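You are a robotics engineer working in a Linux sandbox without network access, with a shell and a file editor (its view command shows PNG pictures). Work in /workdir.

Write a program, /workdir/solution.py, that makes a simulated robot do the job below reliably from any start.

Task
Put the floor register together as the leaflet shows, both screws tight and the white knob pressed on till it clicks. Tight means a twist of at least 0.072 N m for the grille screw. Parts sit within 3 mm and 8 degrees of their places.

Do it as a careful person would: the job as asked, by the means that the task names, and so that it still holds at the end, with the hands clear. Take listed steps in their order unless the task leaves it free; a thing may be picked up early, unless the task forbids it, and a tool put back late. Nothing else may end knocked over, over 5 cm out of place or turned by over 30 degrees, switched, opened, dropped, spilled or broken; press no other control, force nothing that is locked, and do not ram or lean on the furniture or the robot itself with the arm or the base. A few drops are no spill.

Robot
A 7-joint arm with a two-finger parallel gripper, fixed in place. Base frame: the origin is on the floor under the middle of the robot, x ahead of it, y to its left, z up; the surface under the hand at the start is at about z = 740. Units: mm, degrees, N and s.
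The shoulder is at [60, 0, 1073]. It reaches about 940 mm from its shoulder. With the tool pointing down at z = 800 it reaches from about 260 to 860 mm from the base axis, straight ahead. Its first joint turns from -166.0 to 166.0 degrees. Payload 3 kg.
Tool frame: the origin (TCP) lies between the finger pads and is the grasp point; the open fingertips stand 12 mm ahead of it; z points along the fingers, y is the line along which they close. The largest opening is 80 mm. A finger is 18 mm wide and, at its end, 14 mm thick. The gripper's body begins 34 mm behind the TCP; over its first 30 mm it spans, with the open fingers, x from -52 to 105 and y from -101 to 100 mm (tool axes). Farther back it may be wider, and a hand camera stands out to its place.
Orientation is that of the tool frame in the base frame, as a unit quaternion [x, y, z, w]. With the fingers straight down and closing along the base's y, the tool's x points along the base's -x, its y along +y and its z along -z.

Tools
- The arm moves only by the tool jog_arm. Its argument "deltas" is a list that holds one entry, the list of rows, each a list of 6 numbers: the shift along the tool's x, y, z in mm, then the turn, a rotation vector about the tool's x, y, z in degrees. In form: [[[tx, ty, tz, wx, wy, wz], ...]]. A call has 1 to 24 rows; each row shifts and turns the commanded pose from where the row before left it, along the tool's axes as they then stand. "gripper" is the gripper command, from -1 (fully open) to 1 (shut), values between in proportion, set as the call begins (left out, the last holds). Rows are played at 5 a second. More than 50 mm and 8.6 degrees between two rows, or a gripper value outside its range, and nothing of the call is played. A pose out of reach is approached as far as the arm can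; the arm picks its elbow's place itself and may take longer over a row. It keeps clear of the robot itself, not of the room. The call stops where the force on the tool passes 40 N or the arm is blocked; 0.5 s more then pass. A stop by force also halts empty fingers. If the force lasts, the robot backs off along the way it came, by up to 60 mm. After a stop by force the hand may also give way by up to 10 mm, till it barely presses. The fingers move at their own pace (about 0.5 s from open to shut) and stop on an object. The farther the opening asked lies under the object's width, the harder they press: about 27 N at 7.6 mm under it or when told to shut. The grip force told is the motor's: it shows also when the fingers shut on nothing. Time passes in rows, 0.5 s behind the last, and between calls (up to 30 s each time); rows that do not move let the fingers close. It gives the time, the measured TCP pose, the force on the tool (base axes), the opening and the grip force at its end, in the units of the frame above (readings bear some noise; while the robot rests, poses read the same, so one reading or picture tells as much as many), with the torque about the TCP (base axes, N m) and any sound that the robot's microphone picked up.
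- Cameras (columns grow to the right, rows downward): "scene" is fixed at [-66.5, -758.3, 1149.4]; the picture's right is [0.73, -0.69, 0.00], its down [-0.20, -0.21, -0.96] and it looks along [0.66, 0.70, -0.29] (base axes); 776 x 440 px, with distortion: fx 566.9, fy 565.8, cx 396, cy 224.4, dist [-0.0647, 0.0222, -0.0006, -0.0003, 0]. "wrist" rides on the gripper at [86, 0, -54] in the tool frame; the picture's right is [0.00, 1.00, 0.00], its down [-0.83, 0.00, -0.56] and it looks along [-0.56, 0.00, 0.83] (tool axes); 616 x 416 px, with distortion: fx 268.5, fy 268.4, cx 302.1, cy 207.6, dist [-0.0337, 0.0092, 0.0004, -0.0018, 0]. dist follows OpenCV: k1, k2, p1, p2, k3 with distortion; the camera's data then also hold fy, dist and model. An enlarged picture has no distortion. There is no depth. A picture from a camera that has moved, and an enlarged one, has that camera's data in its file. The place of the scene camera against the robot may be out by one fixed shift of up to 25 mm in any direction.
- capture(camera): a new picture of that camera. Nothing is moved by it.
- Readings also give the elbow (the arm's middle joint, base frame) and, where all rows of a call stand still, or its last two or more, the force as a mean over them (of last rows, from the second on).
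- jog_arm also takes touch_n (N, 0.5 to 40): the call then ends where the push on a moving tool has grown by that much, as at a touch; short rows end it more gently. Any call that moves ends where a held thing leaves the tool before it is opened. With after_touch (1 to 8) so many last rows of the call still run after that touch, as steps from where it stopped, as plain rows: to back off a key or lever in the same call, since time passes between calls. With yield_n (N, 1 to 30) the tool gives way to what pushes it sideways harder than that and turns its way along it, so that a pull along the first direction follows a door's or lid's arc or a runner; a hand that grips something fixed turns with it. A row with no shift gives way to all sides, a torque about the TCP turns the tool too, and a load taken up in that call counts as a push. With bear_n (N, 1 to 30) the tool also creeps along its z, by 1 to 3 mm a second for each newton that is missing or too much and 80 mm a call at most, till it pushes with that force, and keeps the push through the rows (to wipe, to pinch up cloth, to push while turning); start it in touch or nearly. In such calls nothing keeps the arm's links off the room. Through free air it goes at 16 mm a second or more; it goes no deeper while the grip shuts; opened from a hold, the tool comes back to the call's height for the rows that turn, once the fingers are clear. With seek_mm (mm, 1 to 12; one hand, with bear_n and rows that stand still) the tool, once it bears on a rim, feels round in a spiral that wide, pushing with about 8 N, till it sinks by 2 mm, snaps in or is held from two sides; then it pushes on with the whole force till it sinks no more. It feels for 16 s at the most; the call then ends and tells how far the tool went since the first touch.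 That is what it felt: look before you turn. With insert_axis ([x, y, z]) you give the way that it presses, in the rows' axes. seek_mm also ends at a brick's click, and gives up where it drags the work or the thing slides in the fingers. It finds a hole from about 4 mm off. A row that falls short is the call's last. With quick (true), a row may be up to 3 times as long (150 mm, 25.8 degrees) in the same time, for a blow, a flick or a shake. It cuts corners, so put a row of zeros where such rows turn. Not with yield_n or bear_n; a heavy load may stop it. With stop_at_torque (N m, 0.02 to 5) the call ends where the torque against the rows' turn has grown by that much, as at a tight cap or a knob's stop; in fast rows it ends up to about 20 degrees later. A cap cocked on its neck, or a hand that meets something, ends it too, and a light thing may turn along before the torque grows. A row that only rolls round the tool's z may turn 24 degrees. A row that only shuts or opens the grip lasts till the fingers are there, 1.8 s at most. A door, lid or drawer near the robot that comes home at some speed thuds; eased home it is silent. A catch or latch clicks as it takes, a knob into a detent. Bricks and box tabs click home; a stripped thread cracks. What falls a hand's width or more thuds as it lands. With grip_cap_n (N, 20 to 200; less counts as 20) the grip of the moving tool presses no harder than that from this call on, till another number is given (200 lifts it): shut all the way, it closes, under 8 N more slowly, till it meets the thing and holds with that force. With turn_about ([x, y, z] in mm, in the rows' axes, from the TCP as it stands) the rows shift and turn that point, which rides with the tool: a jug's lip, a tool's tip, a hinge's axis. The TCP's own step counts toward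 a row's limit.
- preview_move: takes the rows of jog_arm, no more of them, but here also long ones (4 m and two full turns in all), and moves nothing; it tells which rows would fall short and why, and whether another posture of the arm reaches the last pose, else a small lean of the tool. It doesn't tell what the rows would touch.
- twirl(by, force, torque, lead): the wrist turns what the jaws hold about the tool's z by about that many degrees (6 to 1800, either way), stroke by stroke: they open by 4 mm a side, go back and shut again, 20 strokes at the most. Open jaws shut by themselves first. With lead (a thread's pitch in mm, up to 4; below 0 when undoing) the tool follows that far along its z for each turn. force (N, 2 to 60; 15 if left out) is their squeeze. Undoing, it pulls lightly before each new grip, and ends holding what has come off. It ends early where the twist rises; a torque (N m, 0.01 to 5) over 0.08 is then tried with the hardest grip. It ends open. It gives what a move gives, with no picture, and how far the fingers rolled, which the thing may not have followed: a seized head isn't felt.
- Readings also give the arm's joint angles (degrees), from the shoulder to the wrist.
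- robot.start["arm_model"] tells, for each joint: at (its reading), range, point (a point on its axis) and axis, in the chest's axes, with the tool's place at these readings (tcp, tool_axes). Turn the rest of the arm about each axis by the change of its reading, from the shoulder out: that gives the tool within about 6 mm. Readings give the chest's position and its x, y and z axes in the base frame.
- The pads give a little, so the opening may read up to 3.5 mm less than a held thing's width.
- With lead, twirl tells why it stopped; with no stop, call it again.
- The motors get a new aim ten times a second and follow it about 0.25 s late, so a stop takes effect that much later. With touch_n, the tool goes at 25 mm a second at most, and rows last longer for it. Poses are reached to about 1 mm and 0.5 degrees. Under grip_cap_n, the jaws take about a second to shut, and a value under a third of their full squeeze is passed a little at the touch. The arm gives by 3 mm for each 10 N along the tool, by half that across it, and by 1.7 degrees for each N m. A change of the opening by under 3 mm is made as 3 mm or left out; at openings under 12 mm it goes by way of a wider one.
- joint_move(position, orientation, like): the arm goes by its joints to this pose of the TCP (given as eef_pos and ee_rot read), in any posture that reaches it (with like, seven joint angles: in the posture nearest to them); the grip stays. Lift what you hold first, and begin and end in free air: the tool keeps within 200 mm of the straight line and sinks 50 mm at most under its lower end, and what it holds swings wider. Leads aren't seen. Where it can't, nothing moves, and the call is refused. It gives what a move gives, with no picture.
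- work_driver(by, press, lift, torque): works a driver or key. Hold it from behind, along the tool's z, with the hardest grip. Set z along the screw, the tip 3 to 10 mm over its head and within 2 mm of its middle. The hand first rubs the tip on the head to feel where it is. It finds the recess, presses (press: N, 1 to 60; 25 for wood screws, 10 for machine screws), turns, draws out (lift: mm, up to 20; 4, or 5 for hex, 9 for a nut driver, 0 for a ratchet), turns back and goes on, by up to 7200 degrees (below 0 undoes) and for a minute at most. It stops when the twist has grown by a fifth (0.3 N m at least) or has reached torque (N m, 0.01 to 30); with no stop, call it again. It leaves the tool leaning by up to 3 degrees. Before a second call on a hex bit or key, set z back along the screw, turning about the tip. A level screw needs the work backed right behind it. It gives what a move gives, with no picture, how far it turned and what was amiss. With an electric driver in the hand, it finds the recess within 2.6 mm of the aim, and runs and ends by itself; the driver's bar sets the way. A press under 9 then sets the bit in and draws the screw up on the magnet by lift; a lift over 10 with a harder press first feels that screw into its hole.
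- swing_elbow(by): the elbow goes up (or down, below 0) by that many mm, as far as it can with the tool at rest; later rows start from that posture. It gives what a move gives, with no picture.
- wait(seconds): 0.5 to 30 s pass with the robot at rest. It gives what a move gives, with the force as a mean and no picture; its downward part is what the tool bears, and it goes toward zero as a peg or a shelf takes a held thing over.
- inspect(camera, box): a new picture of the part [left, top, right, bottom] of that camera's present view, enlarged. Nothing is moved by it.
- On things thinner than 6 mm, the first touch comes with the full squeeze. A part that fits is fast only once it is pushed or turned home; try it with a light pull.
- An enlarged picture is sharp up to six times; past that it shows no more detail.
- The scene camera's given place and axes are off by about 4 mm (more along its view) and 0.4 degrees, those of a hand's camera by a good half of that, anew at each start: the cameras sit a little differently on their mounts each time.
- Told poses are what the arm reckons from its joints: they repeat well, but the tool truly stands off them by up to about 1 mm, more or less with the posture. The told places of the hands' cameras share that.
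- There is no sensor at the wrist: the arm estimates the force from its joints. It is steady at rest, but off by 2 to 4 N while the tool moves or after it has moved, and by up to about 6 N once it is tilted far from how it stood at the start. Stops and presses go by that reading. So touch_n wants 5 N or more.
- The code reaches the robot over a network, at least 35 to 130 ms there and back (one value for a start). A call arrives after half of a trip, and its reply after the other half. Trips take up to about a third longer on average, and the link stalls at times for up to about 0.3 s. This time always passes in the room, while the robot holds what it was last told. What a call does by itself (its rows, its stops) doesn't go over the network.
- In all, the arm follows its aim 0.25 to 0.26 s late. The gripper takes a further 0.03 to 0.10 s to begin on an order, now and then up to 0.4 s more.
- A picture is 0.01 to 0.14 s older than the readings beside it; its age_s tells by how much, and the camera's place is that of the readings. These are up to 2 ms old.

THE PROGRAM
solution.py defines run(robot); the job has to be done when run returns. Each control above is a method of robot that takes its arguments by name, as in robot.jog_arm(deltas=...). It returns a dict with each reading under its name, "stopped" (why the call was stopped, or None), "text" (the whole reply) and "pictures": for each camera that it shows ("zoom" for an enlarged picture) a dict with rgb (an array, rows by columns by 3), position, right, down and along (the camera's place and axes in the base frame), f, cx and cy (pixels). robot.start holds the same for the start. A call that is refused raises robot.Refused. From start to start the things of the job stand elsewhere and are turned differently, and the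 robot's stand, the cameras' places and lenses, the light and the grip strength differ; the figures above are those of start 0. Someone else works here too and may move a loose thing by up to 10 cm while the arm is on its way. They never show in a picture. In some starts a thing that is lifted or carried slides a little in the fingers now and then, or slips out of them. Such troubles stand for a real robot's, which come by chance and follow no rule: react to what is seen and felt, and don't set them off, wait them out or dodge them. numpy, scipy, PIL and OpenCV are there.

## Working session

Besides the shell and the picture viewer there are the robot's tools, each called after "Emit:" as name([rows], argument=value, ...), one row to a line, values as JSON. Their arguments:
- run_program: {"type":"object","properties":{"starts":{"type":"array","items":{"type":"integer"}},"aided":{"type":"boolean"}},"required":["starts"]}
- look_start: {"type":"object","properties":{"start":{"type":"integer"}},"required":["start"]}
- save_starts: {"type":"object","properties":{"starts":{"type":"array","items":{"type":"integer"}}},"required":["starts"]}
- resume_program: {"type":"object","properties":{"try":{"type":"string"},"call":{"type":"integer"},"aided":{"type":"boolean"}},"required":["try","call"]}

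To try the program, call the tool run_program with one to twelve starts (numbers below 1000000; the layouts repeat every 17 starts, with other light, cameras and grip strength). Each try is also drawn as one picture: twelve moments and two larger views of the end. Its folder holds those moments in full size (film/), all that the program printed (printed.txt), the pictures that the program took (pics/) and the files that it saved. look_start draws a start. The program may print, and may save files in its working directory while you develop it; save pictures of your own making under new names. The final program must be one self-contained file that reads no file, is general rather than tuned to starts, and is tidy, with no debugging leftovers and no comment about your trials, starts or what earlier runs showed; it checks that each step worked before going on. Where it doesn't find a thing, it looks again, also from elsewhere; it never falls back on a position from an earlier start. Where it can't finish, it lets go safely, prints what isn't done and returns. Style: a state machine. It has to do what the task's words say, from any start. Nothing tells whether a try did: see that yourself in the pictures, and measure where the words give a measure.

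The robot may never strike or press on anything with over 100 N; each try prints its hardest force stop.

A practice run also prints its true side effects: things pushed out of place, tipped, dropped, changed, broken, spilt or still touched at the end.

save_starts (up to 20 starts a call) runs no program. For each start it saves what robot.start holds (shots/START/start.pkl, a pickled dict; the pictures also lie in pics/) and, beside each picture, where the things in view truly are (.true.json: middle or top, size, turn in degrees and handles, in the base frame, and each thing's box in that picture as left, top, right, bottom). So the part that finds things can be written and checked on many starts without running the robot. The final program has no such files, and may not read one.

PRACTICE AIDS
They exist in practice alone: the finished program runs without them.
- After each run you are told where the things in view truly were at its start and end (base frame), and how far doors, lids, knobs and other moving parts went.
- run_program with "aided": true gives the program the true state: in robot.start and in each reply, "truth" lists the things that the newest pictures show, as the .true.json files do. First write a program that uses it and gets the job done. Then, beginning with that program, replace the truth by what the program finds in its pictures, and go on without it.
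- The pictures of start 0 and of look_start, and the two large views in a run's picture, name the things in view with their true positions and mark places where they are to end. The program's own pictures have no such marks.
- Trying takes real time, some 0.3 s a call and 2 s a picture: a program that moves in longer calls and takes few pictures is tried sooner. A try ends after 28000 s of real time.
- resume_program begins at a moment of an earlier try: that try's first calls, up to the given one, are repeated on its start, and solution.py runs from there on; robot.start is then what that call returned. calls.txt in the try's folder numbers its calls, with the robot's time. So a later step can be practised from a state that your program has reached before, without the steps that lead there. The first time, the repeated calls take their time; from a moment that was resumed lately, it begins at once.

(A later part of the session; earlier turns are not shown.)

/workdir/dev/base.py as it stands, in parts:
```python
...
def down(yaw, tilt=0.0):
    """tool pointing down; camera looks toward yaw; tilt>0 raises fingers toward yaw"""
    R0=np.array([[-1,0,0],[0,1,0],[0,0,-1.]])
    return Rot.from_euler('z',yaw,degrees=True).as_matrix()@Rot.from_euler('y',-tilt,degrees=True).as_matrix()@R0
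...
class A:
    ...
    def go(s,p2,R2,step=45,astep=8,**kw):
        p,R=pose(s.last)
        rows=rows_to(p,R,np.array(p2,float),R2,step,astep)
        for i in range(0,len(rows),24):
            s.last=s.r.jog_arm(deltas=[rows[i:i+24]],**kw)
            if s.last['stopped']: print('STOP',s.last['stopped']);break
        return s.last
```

View /workdir/runs/003_start0/film.png

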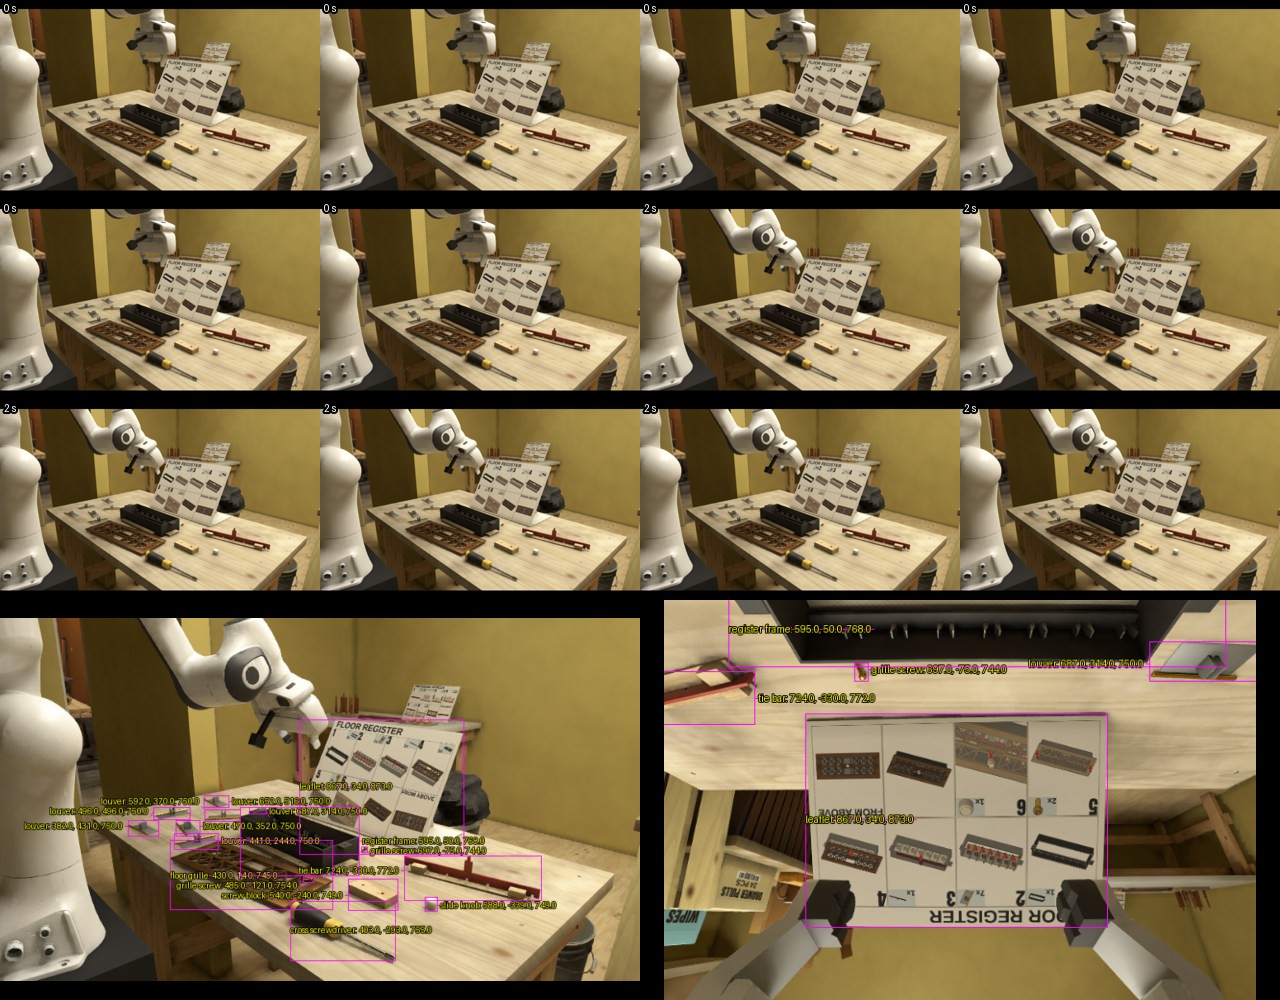

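```bash
cd /workdir; cat dev/base.py > solution.py; cat >> solution.py <<'E'
def run(robot):
    a=A(robot)
    r=a.go([600,34,1000],down(0,30))
    robot.wait(seconds=1)
    xs=[143,218,291,365,440]
    for row in ((235,310),(120,222)):
        for i in (3,2,1,0):
            box=[xs[i]-3,row[0],xs[i+1]+3,row[1]]
            r=robot.inspect(camera='wrist',box=box)
            print(r['text'])
E
cat > dev/mont.py <<'E'
import sys,cv2,numpy as np
# usage: mont.py out cols scale rot files...
out,cols,sc,rot=sys.argv[1],int(sys.argv[2]),float(sys.argv[3]),int(sys.argv[4])
ims=[]
for f in sys.argv[5:]:
    im=cv2.imread(f)
    if rot: im=im[::-1,::-1].copy()
    im=cv2.resize(im,None,fx=sc,fy=sc,interpolation=cv2.INTER_AREA if sc<1 else cv2.INTER_CUBIC)
    cv2.putText(im,'/'.join(f.split('/')[-3:]).replace('/pics','')[-28:],(3,12),0,0.42,(255,0,255),1)
    ims.append(im)
h=max(i.shape[0] for i in ims);w=max(i.shape[1] for i in ims)
rows=(len(ims)+cols-1)//cols
M=np.zeros((rows*h,cols*w,3),np.uint8)
for k,i in enumerate(ims): M[k//cols*h:k//cols*h+i.shape[0],k%cols*w:k%cols*w+i.shape[1]]=i
cv2.imwrite(out,M)
E
```

```text
(no output)
```

Emit:
run_program(starts=[0])

```text
start 0: the program ran to its end; ended at 4 s after 10 calls; force stops 0; side effects: none; picture: runs/004_start0/film.png
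truly, at the start (base frame, mm): louver middle [441.0, 244.0, 750.0], turned -100.0 degrees; louver middle [470.0, 352.0, 750.0], turned -12.0 degrees; louver middle [382.0, 431.0, 750.0], turned 5.0 degrees; louver middle [496.0, 496.0, 750.0], turned -97.0 degrees; louver middle [652.0, 516.0, 750.0], turned -4.0 degrees; louver middle [687.0, 314.0, 750.0], turned 178.0 degrees; louver middle [592.0, 370.0, 750.0], turned 55.0 degrees; tie bar middle [724.0, -330.0, 772.0], turned -78.0 degrees; floor grille middle [430.0, 14.0, 745.0], turned -82.0 degrees; grille screw middle [697.0, -75.0, 744.0], turned -172.0 degrees; grille screw middle [485.0, -121.0, 754.0], turned 120.0 degrees; slide knob middle [588.0, -339.0, 749.0], turned 116.0 degrees; register frame middle [595.0, 50.0, 768.0], turned -90.0 degrees; screw block middle [540.0, -240.0, 749.0], turned -90.0 degrees; cross screwdriver middle [403.0, -293.0, 755.0], turned -83.0 degrees; leaflet middle [867.0, 34.0, 873.0], turned -89.0 degrees
truly, at the end (base frame, mm): louver middle [441.0, 244.0, 750.0], turned -100.0 degrees; louver middle [470.0, 352.0, 750.0], turned -12.0 degrees; louver middle [382.0, 431.0, 750.0], turned 5.0 degrees; louver middle [496.0, 496.0, 750.0], turned -97.0 degrees; louver middle [652.0, 516.0, 750.0], turned -4.0 degrees; louver middle [687.0, 314.0, 750.0], turned 178.0 degrees; louver middle [592.0, 370.0, 750.0], turned 55.0 degrees; tie bar middle [724.0, -330.0, 772.0], turned -78.0 degrees; floor grille middle [430.0, 14.0, 745.0], turned -82.0 degrees; grille screw middle [697.0, -75.0, 744.0], turned -172.0 degrees; grille screw middle [485.0, -121.0, 754.0], turned 120.0 degrees; slide knob middle [588.0, -339.0, 749.0], turned 116.0 degrees; register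 frame middle [595.0, 50.0, 768.0], turned -90.0 degrees; leaflet middle [867.0, 34.0, 873.0], turned -89.0 degrees; screw block middle [540.0, -240.0, 749.0], turned -90.0 degrees; cross screwdriver middle [403.0, -293.0, 755.0], turned -83.0 degrees
5.45 times; it has an f, cx and cy of its own
5.51 times; it has an f, cx and cy of its own
5.52 times; it has an f, cx and cy of its own
5.47 times; it has an f, cx and cy of its own
4.03 times; it has an f, cx and cy of its own
4.06 times; it has an f, cx and cy of its own
4.07 times; it has an f, cx and cy of its own
4.04 times; it has an f, cx and cy of its own
```

```bash
cd /workdir; python3 dev/mont.py /tmp/m1.png 2 1.2 1 runs/004_start0/pics/00[3-6]_zoom.png; python3 dev/mont.py /tmp/m2.png 2 1.2 1 runs/004_start0/pics/00[7-9]_zoom.png runs/004_start0/pics/010_zoom.png
```

```text
(no output)
```

View /tmp/m1.png

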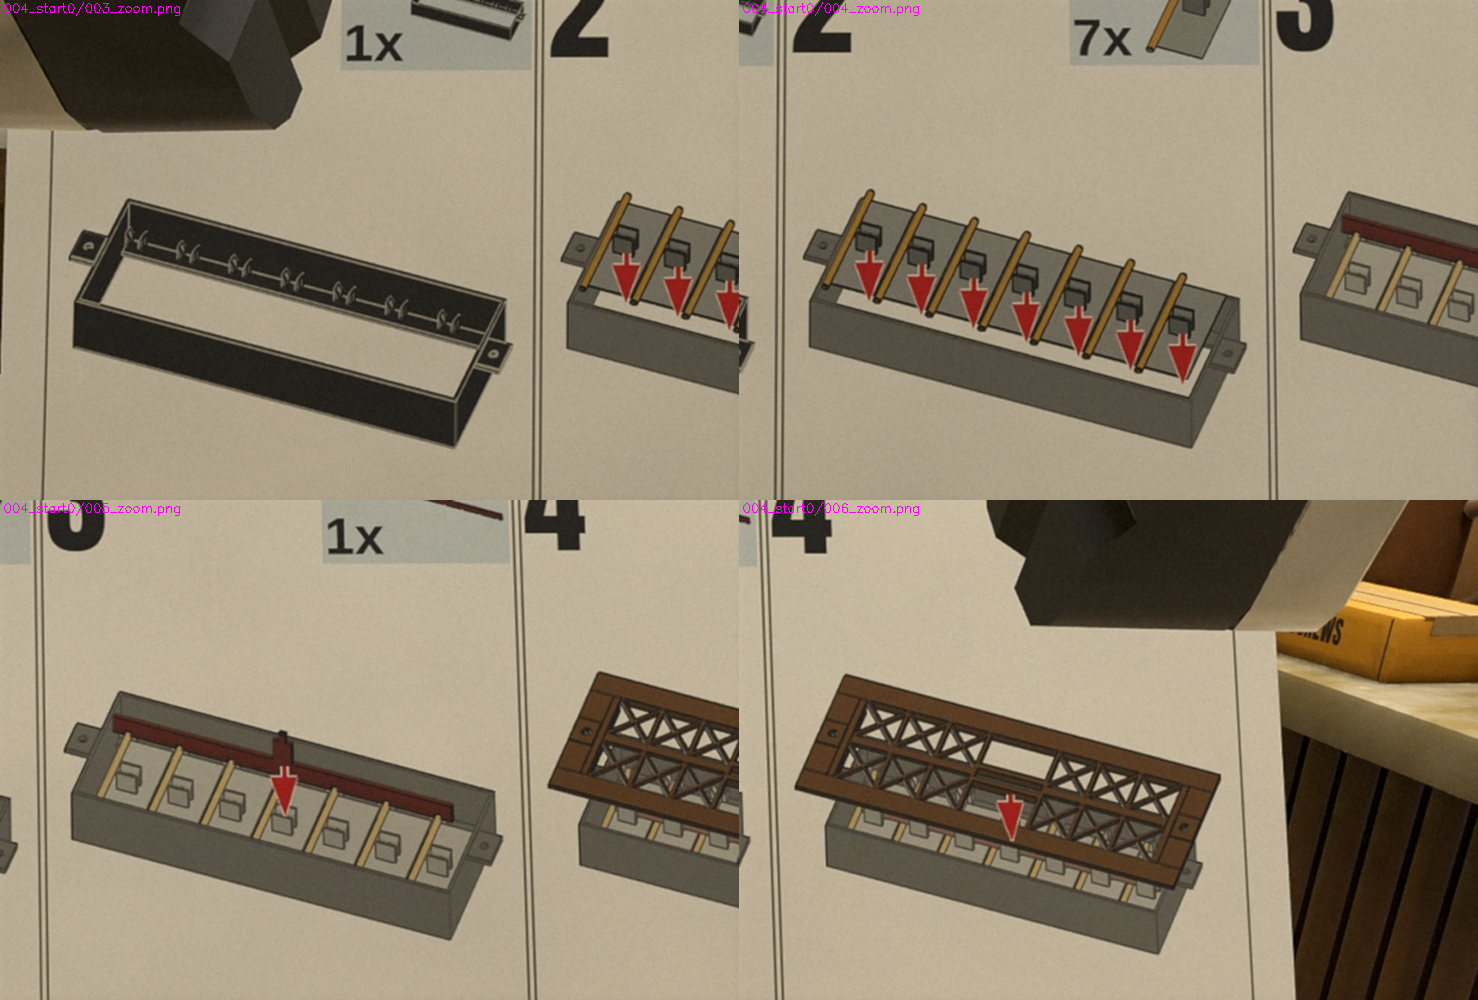

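View /tmp/m2.png

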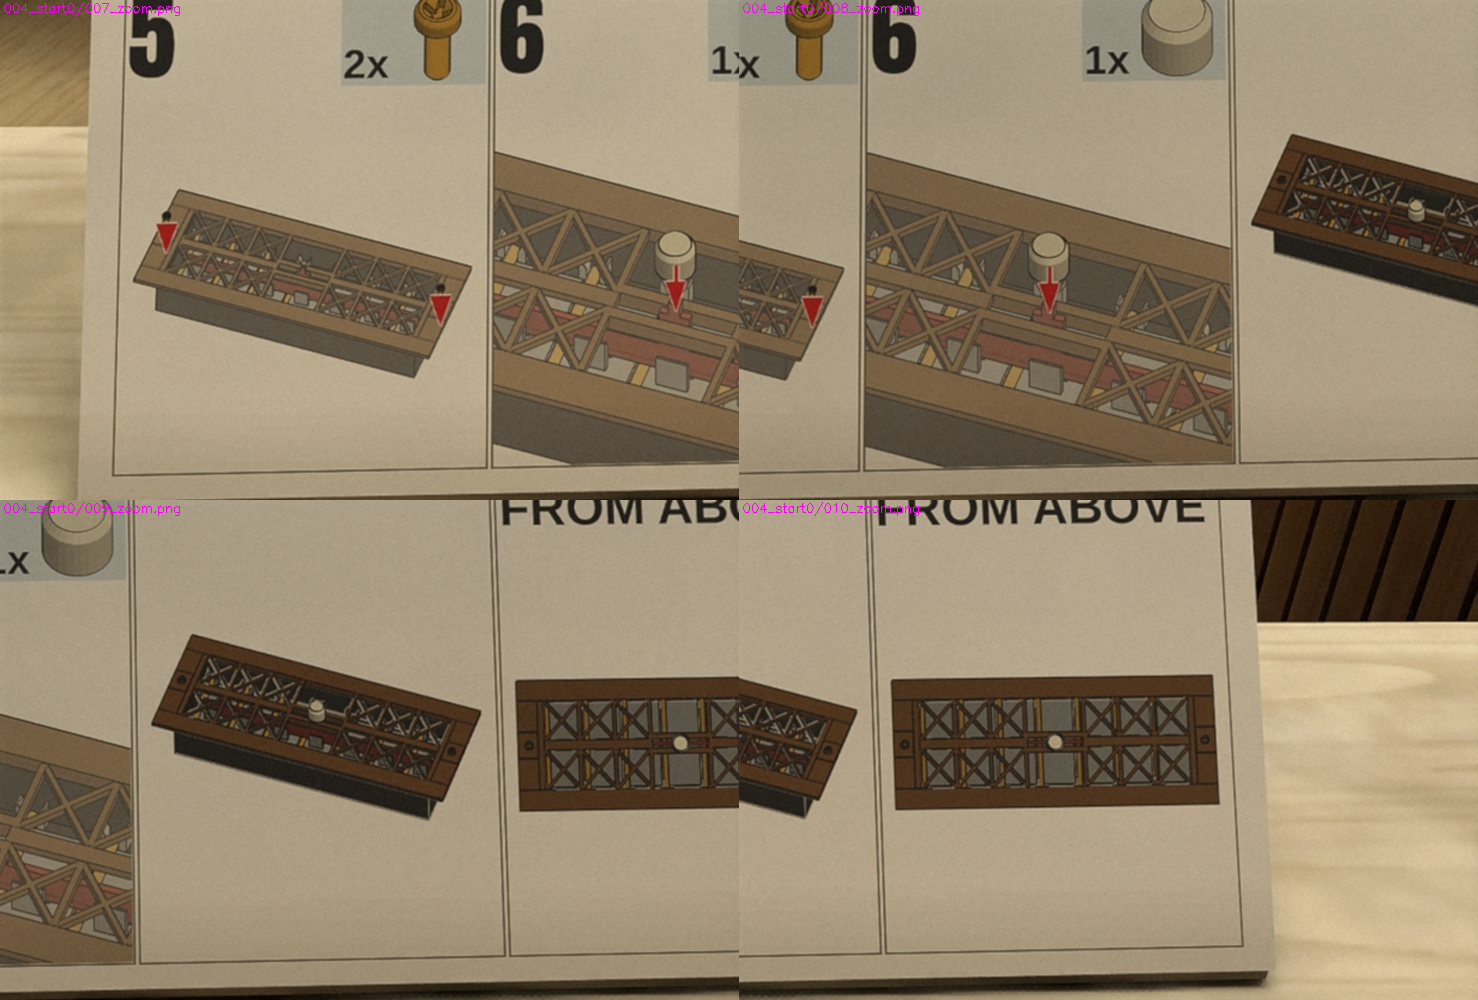

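```bash
cd /workdir; cat >> dev/base.py <<'E'
CAM_T=np.array([86.,0,-54]); CAM_A=np.array([-0.5618,0,0.8273])
def proj(c,P):
    P=np.asarray(P,float)-c['position']
    x=P@c['right']/(P@c['along']); y=P@c['down']/(P@c['along'])
    if 'dist' in c:
        k1,k2,p1,p2,k3=c['dist']; r2=x*x+y*y; k=1+k1*r2+k2*r2*r2
        x,y=x*k+2*p1*x*y+p2*(r2+2*x*x), y*k+p1*(r2+2*y*y)+2*p2*x*y
    return np.stack([c['f']*x+c['cx'],c.get('fy',c['f'])*y+c['cy']],-1)
def view(a,T,dist,yaw,elev,half=None):
    """camera at dist from T; elev=90 straight down"""
    R=down(yaw,55.8-elev); T=np.array(T,float)
    p=T-R@CAM_A*dist-R@CAM_T
    a.go(p,R); a.r.wait(seconds=0.5)
    if half is None: return a.r.capture(camera='wrist')
    h=half/dist*268.5
    return a.r.inspect(camera='wrist',box=[int(302-h),int(207-h*.675),int(302+h),int(207+h*.675)])
E
cat dev/base.py > solution.py; cat >> solution.py <<'E'
def run(robot):
    a=A(robot)
    # frame
    view(a,[595,50,770],330,0,90,190)
    view(a,[595,50,770],330,0,60,190)
    view(a,[645,50,760],220,0,50,60)
    view(a,[645,170,760],220,0,50,60)
    view(a,[645,-80,760],220,0,50,60)
    view(a,[595,200,790],220,0,90,60)
    view(a,[595,-100,790],220,0,90,60)
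    # louver
    view(a,[470,352,750],230,-12,90,70)
    view(a,[470,352,750],200,-12,45,70)
    view(a,[470,352,750],200,78,45,50)
    view(a,[592,370,750],200,55,30,50)
    a.go([500,100,1000],down(0))
    # grille
    view(a,[430,14,750],330,8,90,190)
    view(a,[430,14,750],200,8,70,70)
    view(a,[475,-121,750],200,8,70,50)
    # tie bar
    view(a,[724,-330,772],300,12,35,160)
    view(a,[724,-330,772],200,12,35,50)
    view(a,[744,-430,772],200,12,35,50)
    view(a,[724,-330,772],300,12,85,160)
    # knob, block
    view(a,[588,-339,749],200,0,50,30)
    view(a,[540,-240,759],200,0,60,60)
    view(a,[403,-293,755],250,7,70,120)
    view(a,[412,-375,750],200,7,70,35)
E
```

```text
(no output)
```

Emit:
run_program(starts=[0], aided=true)

```text
start 0: the program ran to its end; ended at 71 s after 67 calls; force stops 0; side effects: none; picture: runs/005_start0/film.png
truly, at the start (base frame, mm): louver middle [441.0, 244.0, 750.0], turned -100.0 degrees; louver middle [470.0, 352.0, 750.0], turned -12.0 degrees; louver middle [382.0, 431.0, 750.0], turned 5.0 degrees; louver middle [496.0, 496.0, 750.0], turned -97.0 degrees; louver middle [652.0, 516.0, 750.0], turned -4.0 degrees; louver middle [687.0, 314.0, 750.0], turned 178.0 degrees; louver middle [592.0, 370.0, 750.0], turned 55.0 degrees; tie bar middle [724.0, -330.0, 772.0], turned -78.0 degrees; floor grille middle [430.0, 14.0, 745.0], turned -82.0 degrees; grille screw middle [697.0, -75.0, 744.0], turned -172.0 degrees; grille screw middle [485.0, -121.0, 754.0], turned 120.0 degrees; slide knob middle [588.0, -339.0, 749.0], turned 116.0 degrees; register frame middle [595.0, 50.0, 768.0], turned -90.0 degrees; screw block middle [540.0, -240.0, 749.0], turned -90.0 degrees;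 cross screwdriver middle [403.0, -293.0, 755.0], turned -83.0 degrees; leaflet middle [867.0, 34.0, 873.0], turned -89.0 degrees
truly, at the end (base frame, mm): louver middle [441.0, 244.0, 750.0], turned -100.0 degrees; louver middle [470.0, 352.0, 750.0], turned -12.0 degrees; louver middle [382.0, 431.0, 750.0], turned 5.0 degrees; louver middle [496.0, 496.0, 750.0], turned -97.0 degrees; louver middle [652.0, 516.0, 750.0], turned -4.0 degrees; louver middle [687.0, 314.0, 750.0], turned 178.0 degrees; louver middle [592.0, 370.0, 750.0], turned 55.0 degrees; tie bar middle [724.0, -330.0, 772.0], turned -78.0 degrees; floor grille middle [430.0, 14.0, 745.0], turned -82.0 degrees; grille screw middle [485.0, -121.0, 754.0], turned 120.0 degrees; slide knob middle [588.0, -339.0, 749.0], turned 116.0 degrees; cross screwdriver middle [403.0, -293.0, 755.0], turned -83.0 degrees; screw block middle [540.0, -240.0, 749.0], turned -90.0 degrees; slotted block middle [724.0, -330.0, 749.0], turned -78.0 degrees
```

```bash
cd /workdir; F=($(ls runs/005_start0/pics/*zoom.png)); echo ${#F[@]}; python3 dev/mont.py /tmp/m1.png 2 1.2 1 ${F[@]:0:4}; python3 dev/mont.py /tmp/m2.png 2 1.2 1 ${F[@]:5:6}; python3 dev/mont.py /tmp/m3.png 2 1.2 1 ${F[@]:11:6};python3 dev/mont.py /tmp/m4.png 2 1.2 1 ${F[@]:17:6}
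```

```text
22
```

View /tmp/m1.png

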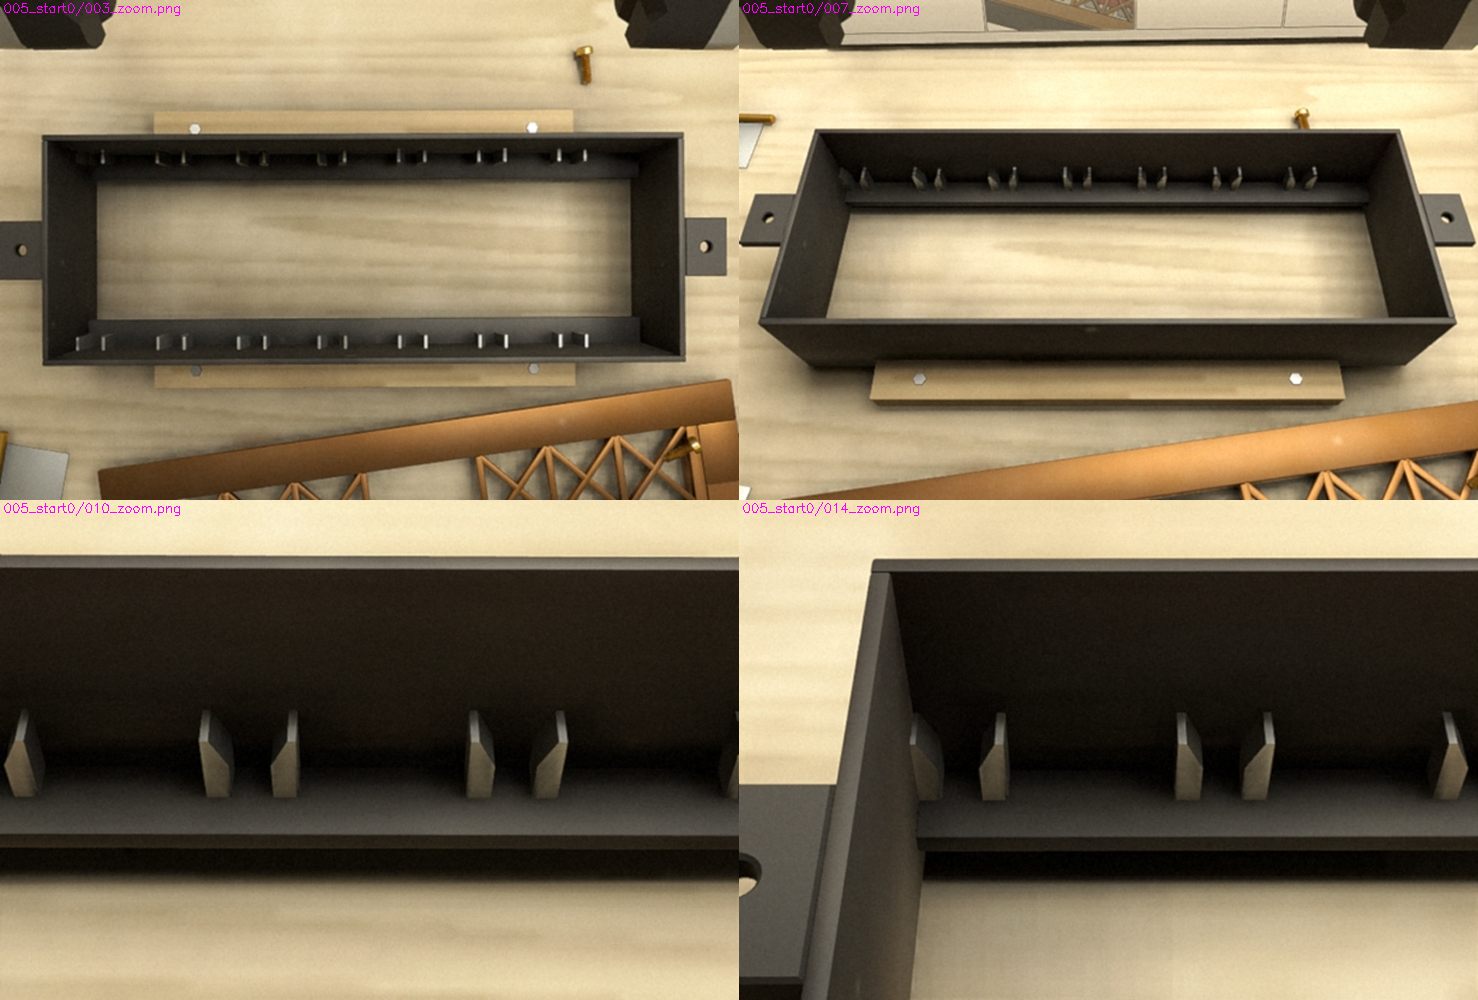

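View /tmp/m2.png

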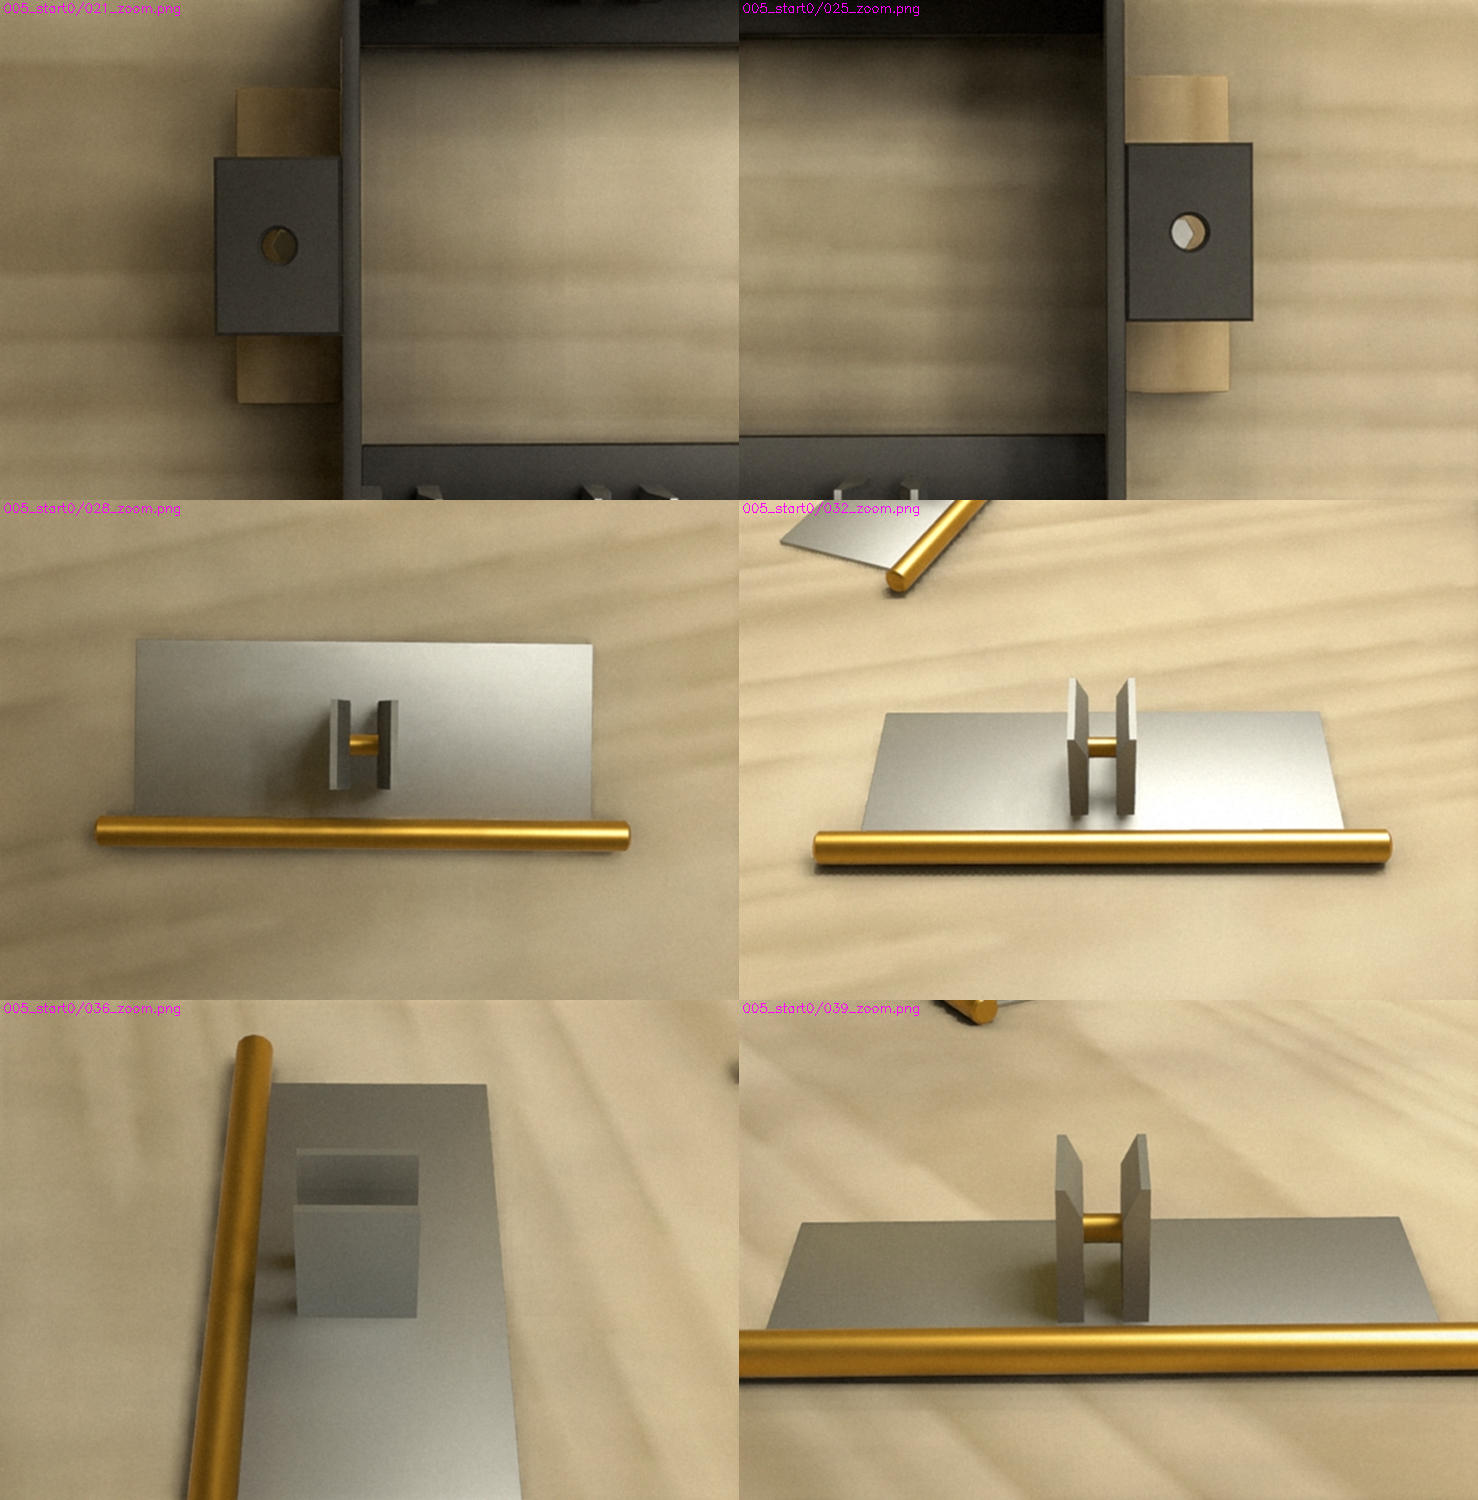

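View /tmp/m3.png

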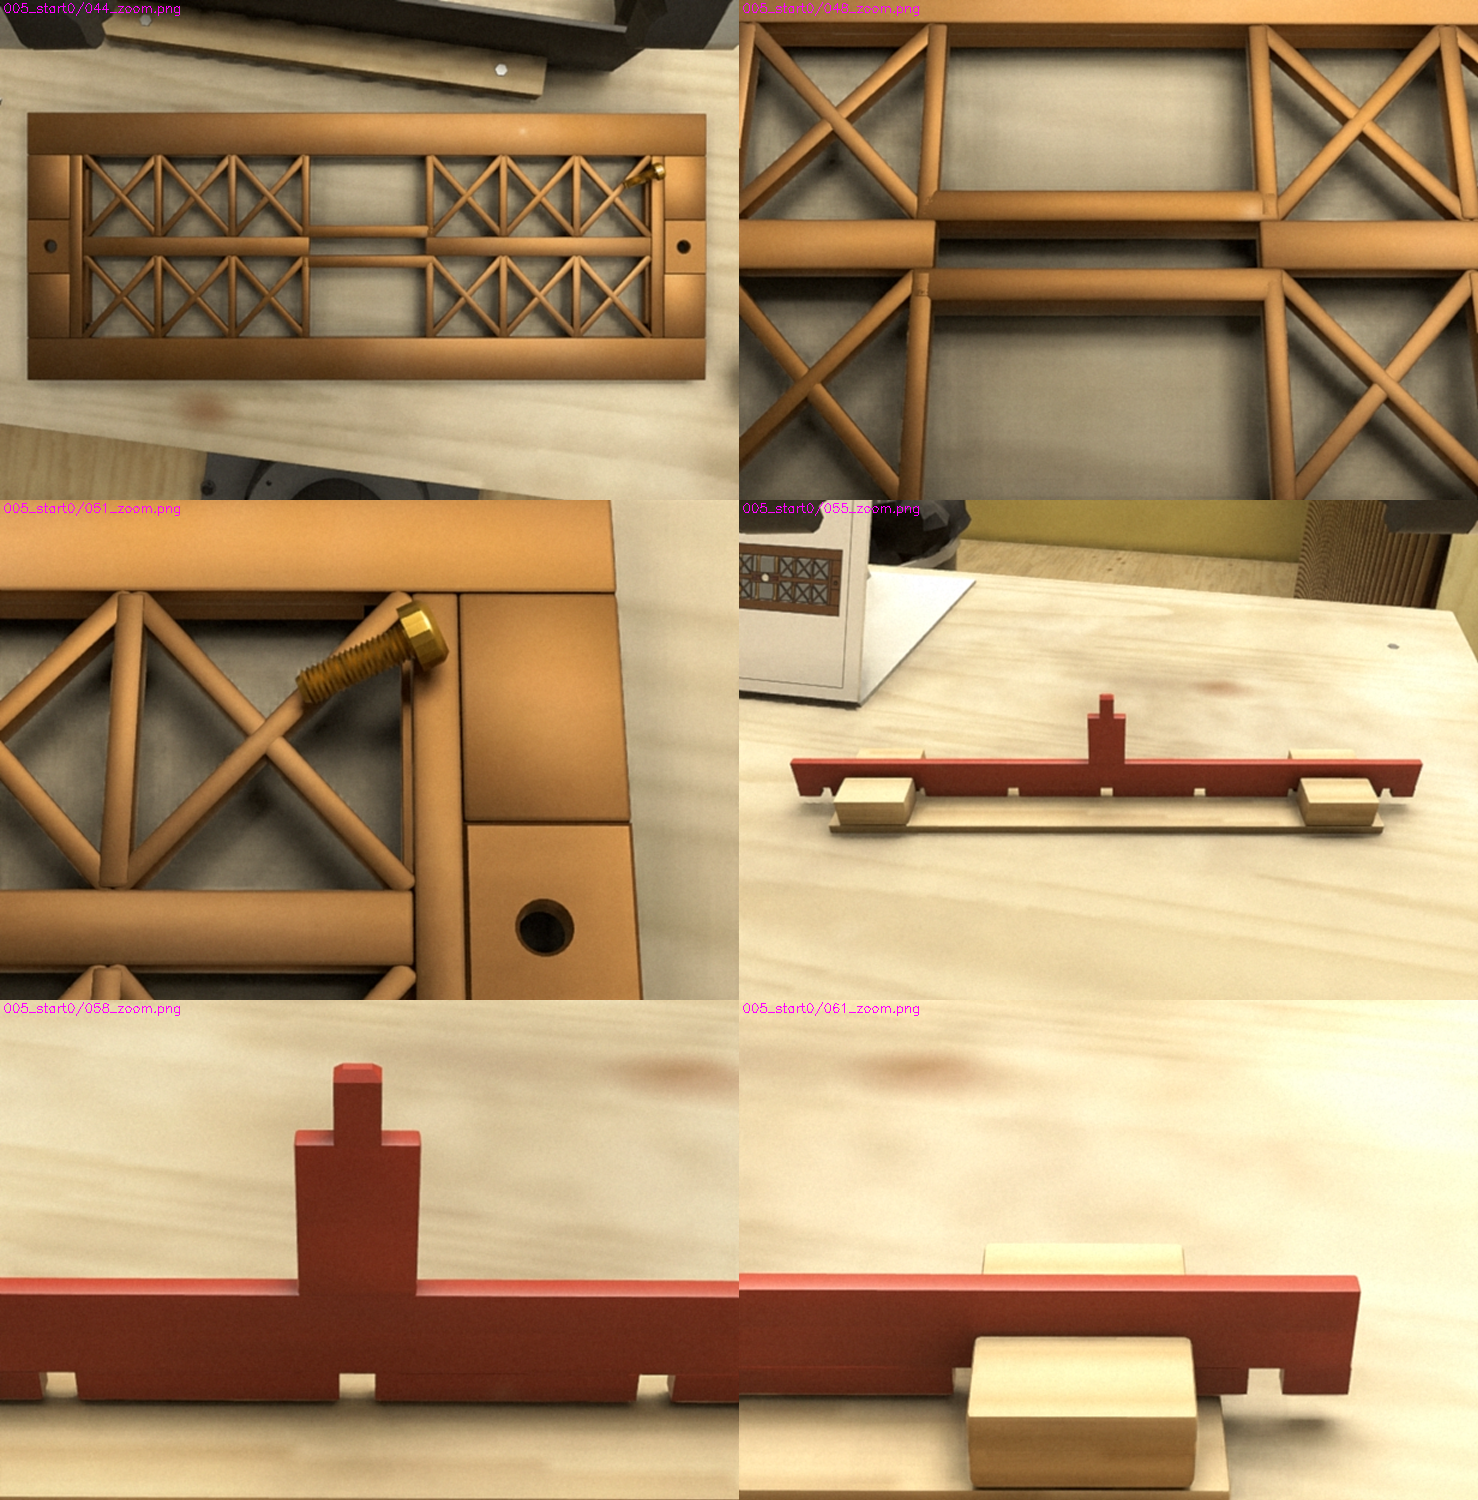

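View /tmp/m4.png

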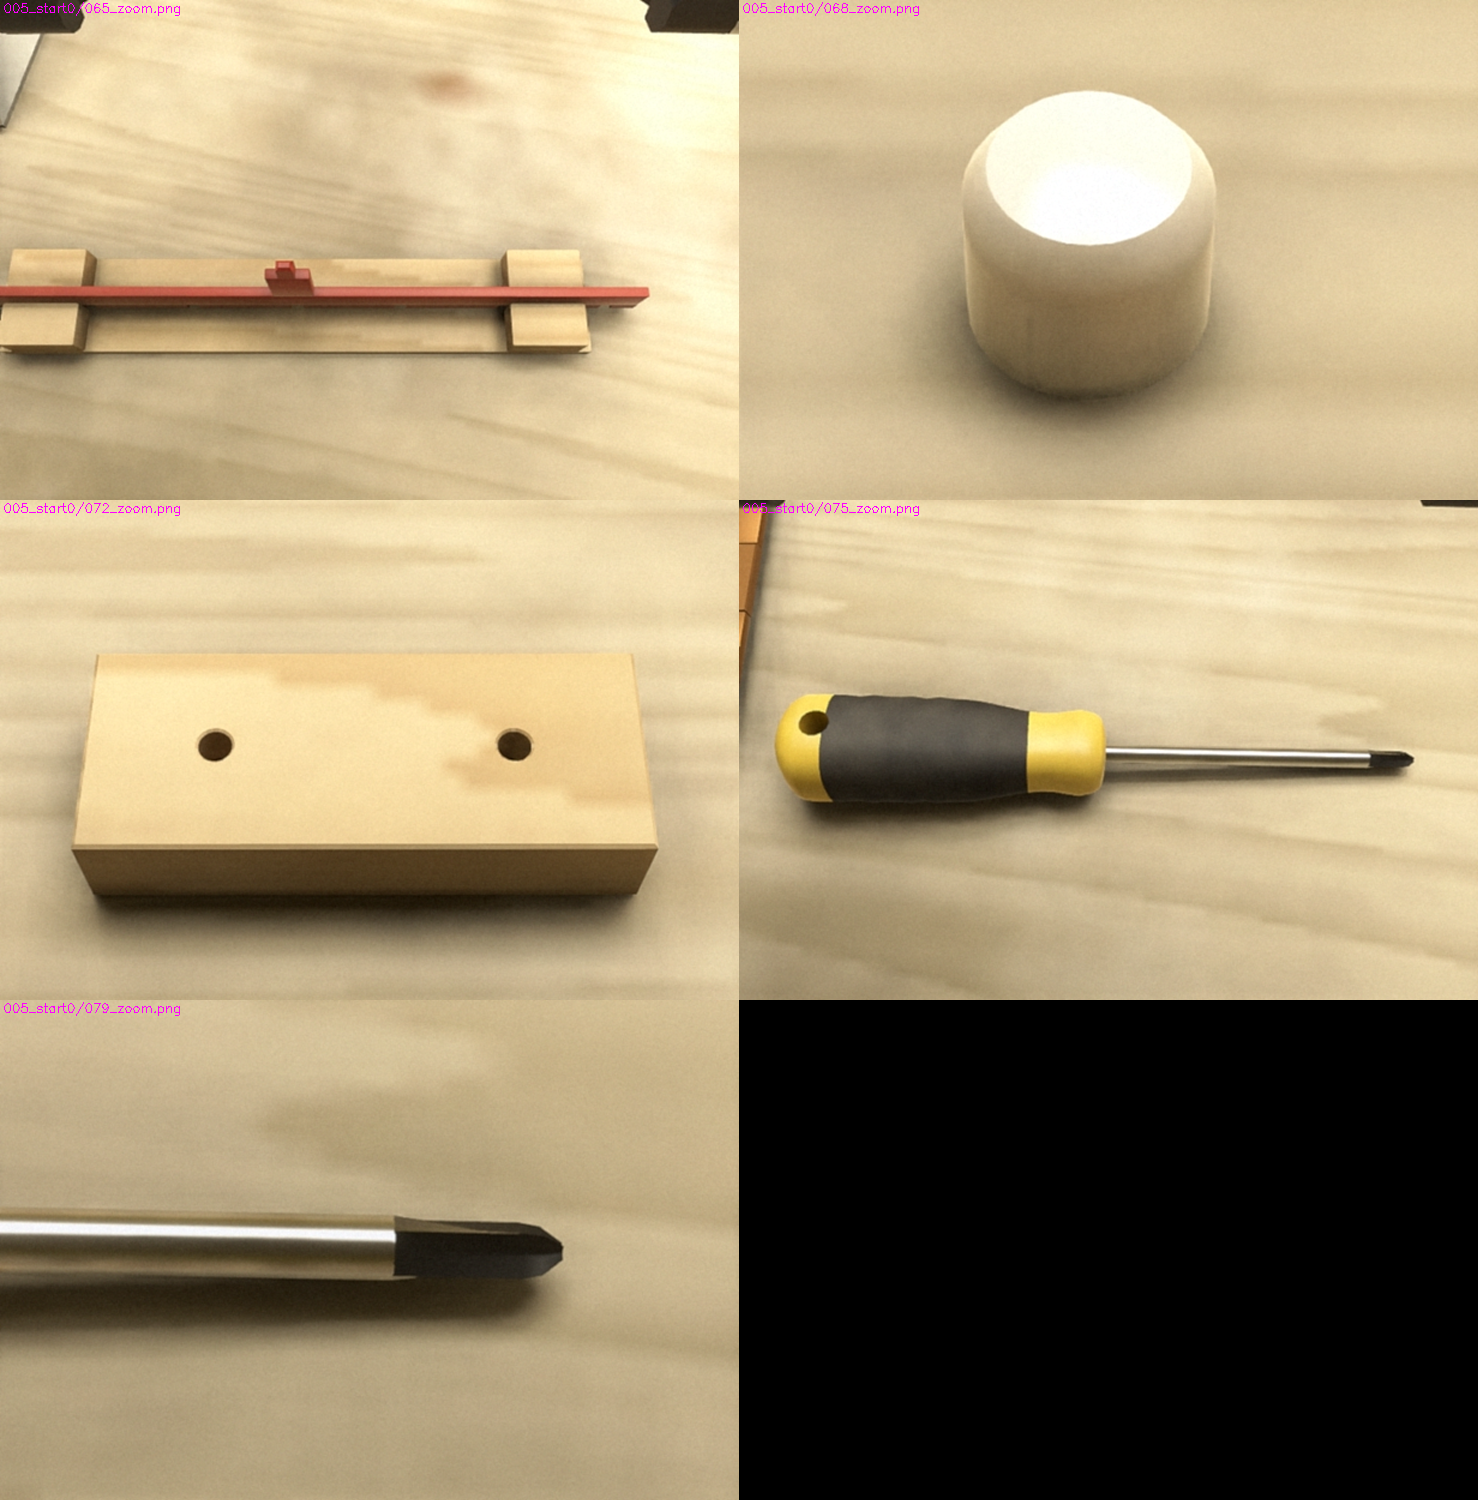

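```bash
cd /workdir; python3 - <<'E'
import pickle,numpy as np,json,glob
from scipy.spatial.transform import Rotation as Rot
np.set_printoptions(precision=3,suppress=True)
for s in range(17):
    d=pickle.load(open(f'shots/{s}/start.pkl','rb'))
    R=Rot.from_quat(d['ee_rot']).as_matrix();p=np.array(d['eef_pos']);c=d['pictures']['wrist']
    print(s,R.T@(c['position']-p),R.T@c['right'],R.T@c['along'],c['f'],c['cx'],c['cy'],c['dist'],d['joint angles'][6],d['ee_rot'])
E
python3 dev/mont.py /tmp/m1.png 3 0.65 0 shots/{3,5,7,9,11,16}/pics/000_scene.png shots/{3,5,7,9,11,16}/pics/000_wrist.png
```

```text
0 [ 85.6  -1.2 -54.5] [-0.001  1.     0.   ] [-0.562 -0.001  0.827] 268.5 302.1 207.6 [-0.034  0.009  0.    -0.002  0.   ] -8.3 [0.0, 1.0, 0.0, 0.0]
1 [ 84.9    0.07 -54.7 ] [-0.001  1.     0.001] [-0.563 -0.002  0.827] 268.5 302.1 207.6 [-0.034  0.009  0.    -0.002  0.   ] 33.0 [-0.001, 1.0, 0.0, 0.0]
2 [ 85.9   0.7 -54.5] [-0.001  1.    -0.001] [-0.561  0.     0.828] 268.5 302.1 207.6 [-0.034  0.009  0.    -0.002  0.   ] 26.9 [0.0, 1.0, 0.0, 0.0]
3 [ 86.3    -0.164 -54.5  ] [-0.001  1.     0.001] [-0.563 -0.001  0.826] 268.5 302.1 207.6 [-0.034  0.009  0.    -0.002  0.   ] -10.0 [0.001, 1.0, 0.001, 0.0]
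4 [ 86.409  -0.1   -54.527] [-0.001  1.    -0.001] [-0.563  0.     0.826] 268.5 302.1 207.6 [-0.034  0.009  0.    -0.002  0.   ] -10.9 [0.0, 1.0, 0.0, -0.001]
5 [ 86.393   1.036 -54.671] [0.001 1.    0.001] [-0.56   0.     0.828] 268.5 302.1 207.6 [-0.034  0.009  0.    -0.002  0.   ] 62.6 [0.001, 1.0, 0.001, 0.001]
6 [ 84.8   0.  -54.6] [-0.002  1.     0.001] [-0.562 -0.002  0.827] 268.5 302.1 207.6 [-0.034  0.009  0.    -0.002  0.   ] 53.0 [0.0, 1.0, 0.0, 0.0]
7 [ 86.59    0.247 -54.773] [0.    1.    0.001] [-0.563 -0.001  0.827] 268.5 302.1 207.6 [-0.034  0.009  0.    -0.002  0.   ] 38.8 [-0.002, 1.0, 0.0, 0.001]
8 [ 85.898   0.872 -54.3  ] [-0.001  1.     0.   ] [-0.563 -0.001  0.826] 268.5 302.1 207.6 [-0.034  0.009  0.    -0.002  0.   ] -0.2 [-0.001, 1.0, 0.0, 0.0]
9 [ 86.401   0.327 -54.5  ] [0.001 1.    0.001] [-0.562 -0.     0.827] 268.5 302.1 207.6 [-0.034  0.009  0.    -0.002  0.   ] 3.8 [0.001, 1.0, 0.0, 0.0]
10 [ 86.3    -0.173 -54.8  ] [0.001 1.    0.001] [-0.563 -0.     0.826] 268.5 302.1 207.6 [-0.034  0.009  0.    -0.002  0.   ] 63.0 [0.001, 1.0, 0.0, 0.0]
11 [ 85.6   0.8 -54.6] [ 0.001  1.    -0.   ] [-0.561  0.001  0.828] 268.5 302.1 207.6 [-0.034  0.009  0.    -0.002  0.   ] -48.9 [0.0, 1.0, 0.0, 0.0]
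12 [ 86.1   1.  -54.7] [-0.     1.     0.001] [-0.564 -0.001  0.826] 268.5 302.1 207.6 [-0.034  0.009  0.    -0.002  0.   ] 62.6 [0.0, 1.0, 0.0, 0.0]
13 [ 86.2   0.5 -54.6] [-0.001  1.    -0.001] [-0.561 -0.     0.828] 268.5 302.1 207.6 [-0.034  0.009  0.    -0.002  0.   ] -1.2 [0.0, 1.0, 0.0, 0.0]
14 [ 84.8  -0.5 -54.5] [-0.001  1.     0.   ] [-0.563 -0.001  0.827] 268.5 302.1 207.6 [-0.034  0.009  0.    -0.002  0.   ] -0.7 [0.0, 1.0, 0.0, 0.0]
15 [ 84.901  -0.43  -54.6  ] [0.    1.    0.001] [-0.561 -0.     0.828] 268.5 302.1 207.6 [-0.034  0.009  0.    -0.002  0.   ] -13.5 [-0.001, 1.0, 0.0, 0.0]
16 [ 84.59   -0.429 -54.67 ] [0.    1.    0.002] [-0.563 -0.002  0.826] 268.5 302.1 207.6 [-0.034  0.009  0.    -0.002  0.   ] 14.0 [0.002, 1.0, 0.001, 0.001]
```

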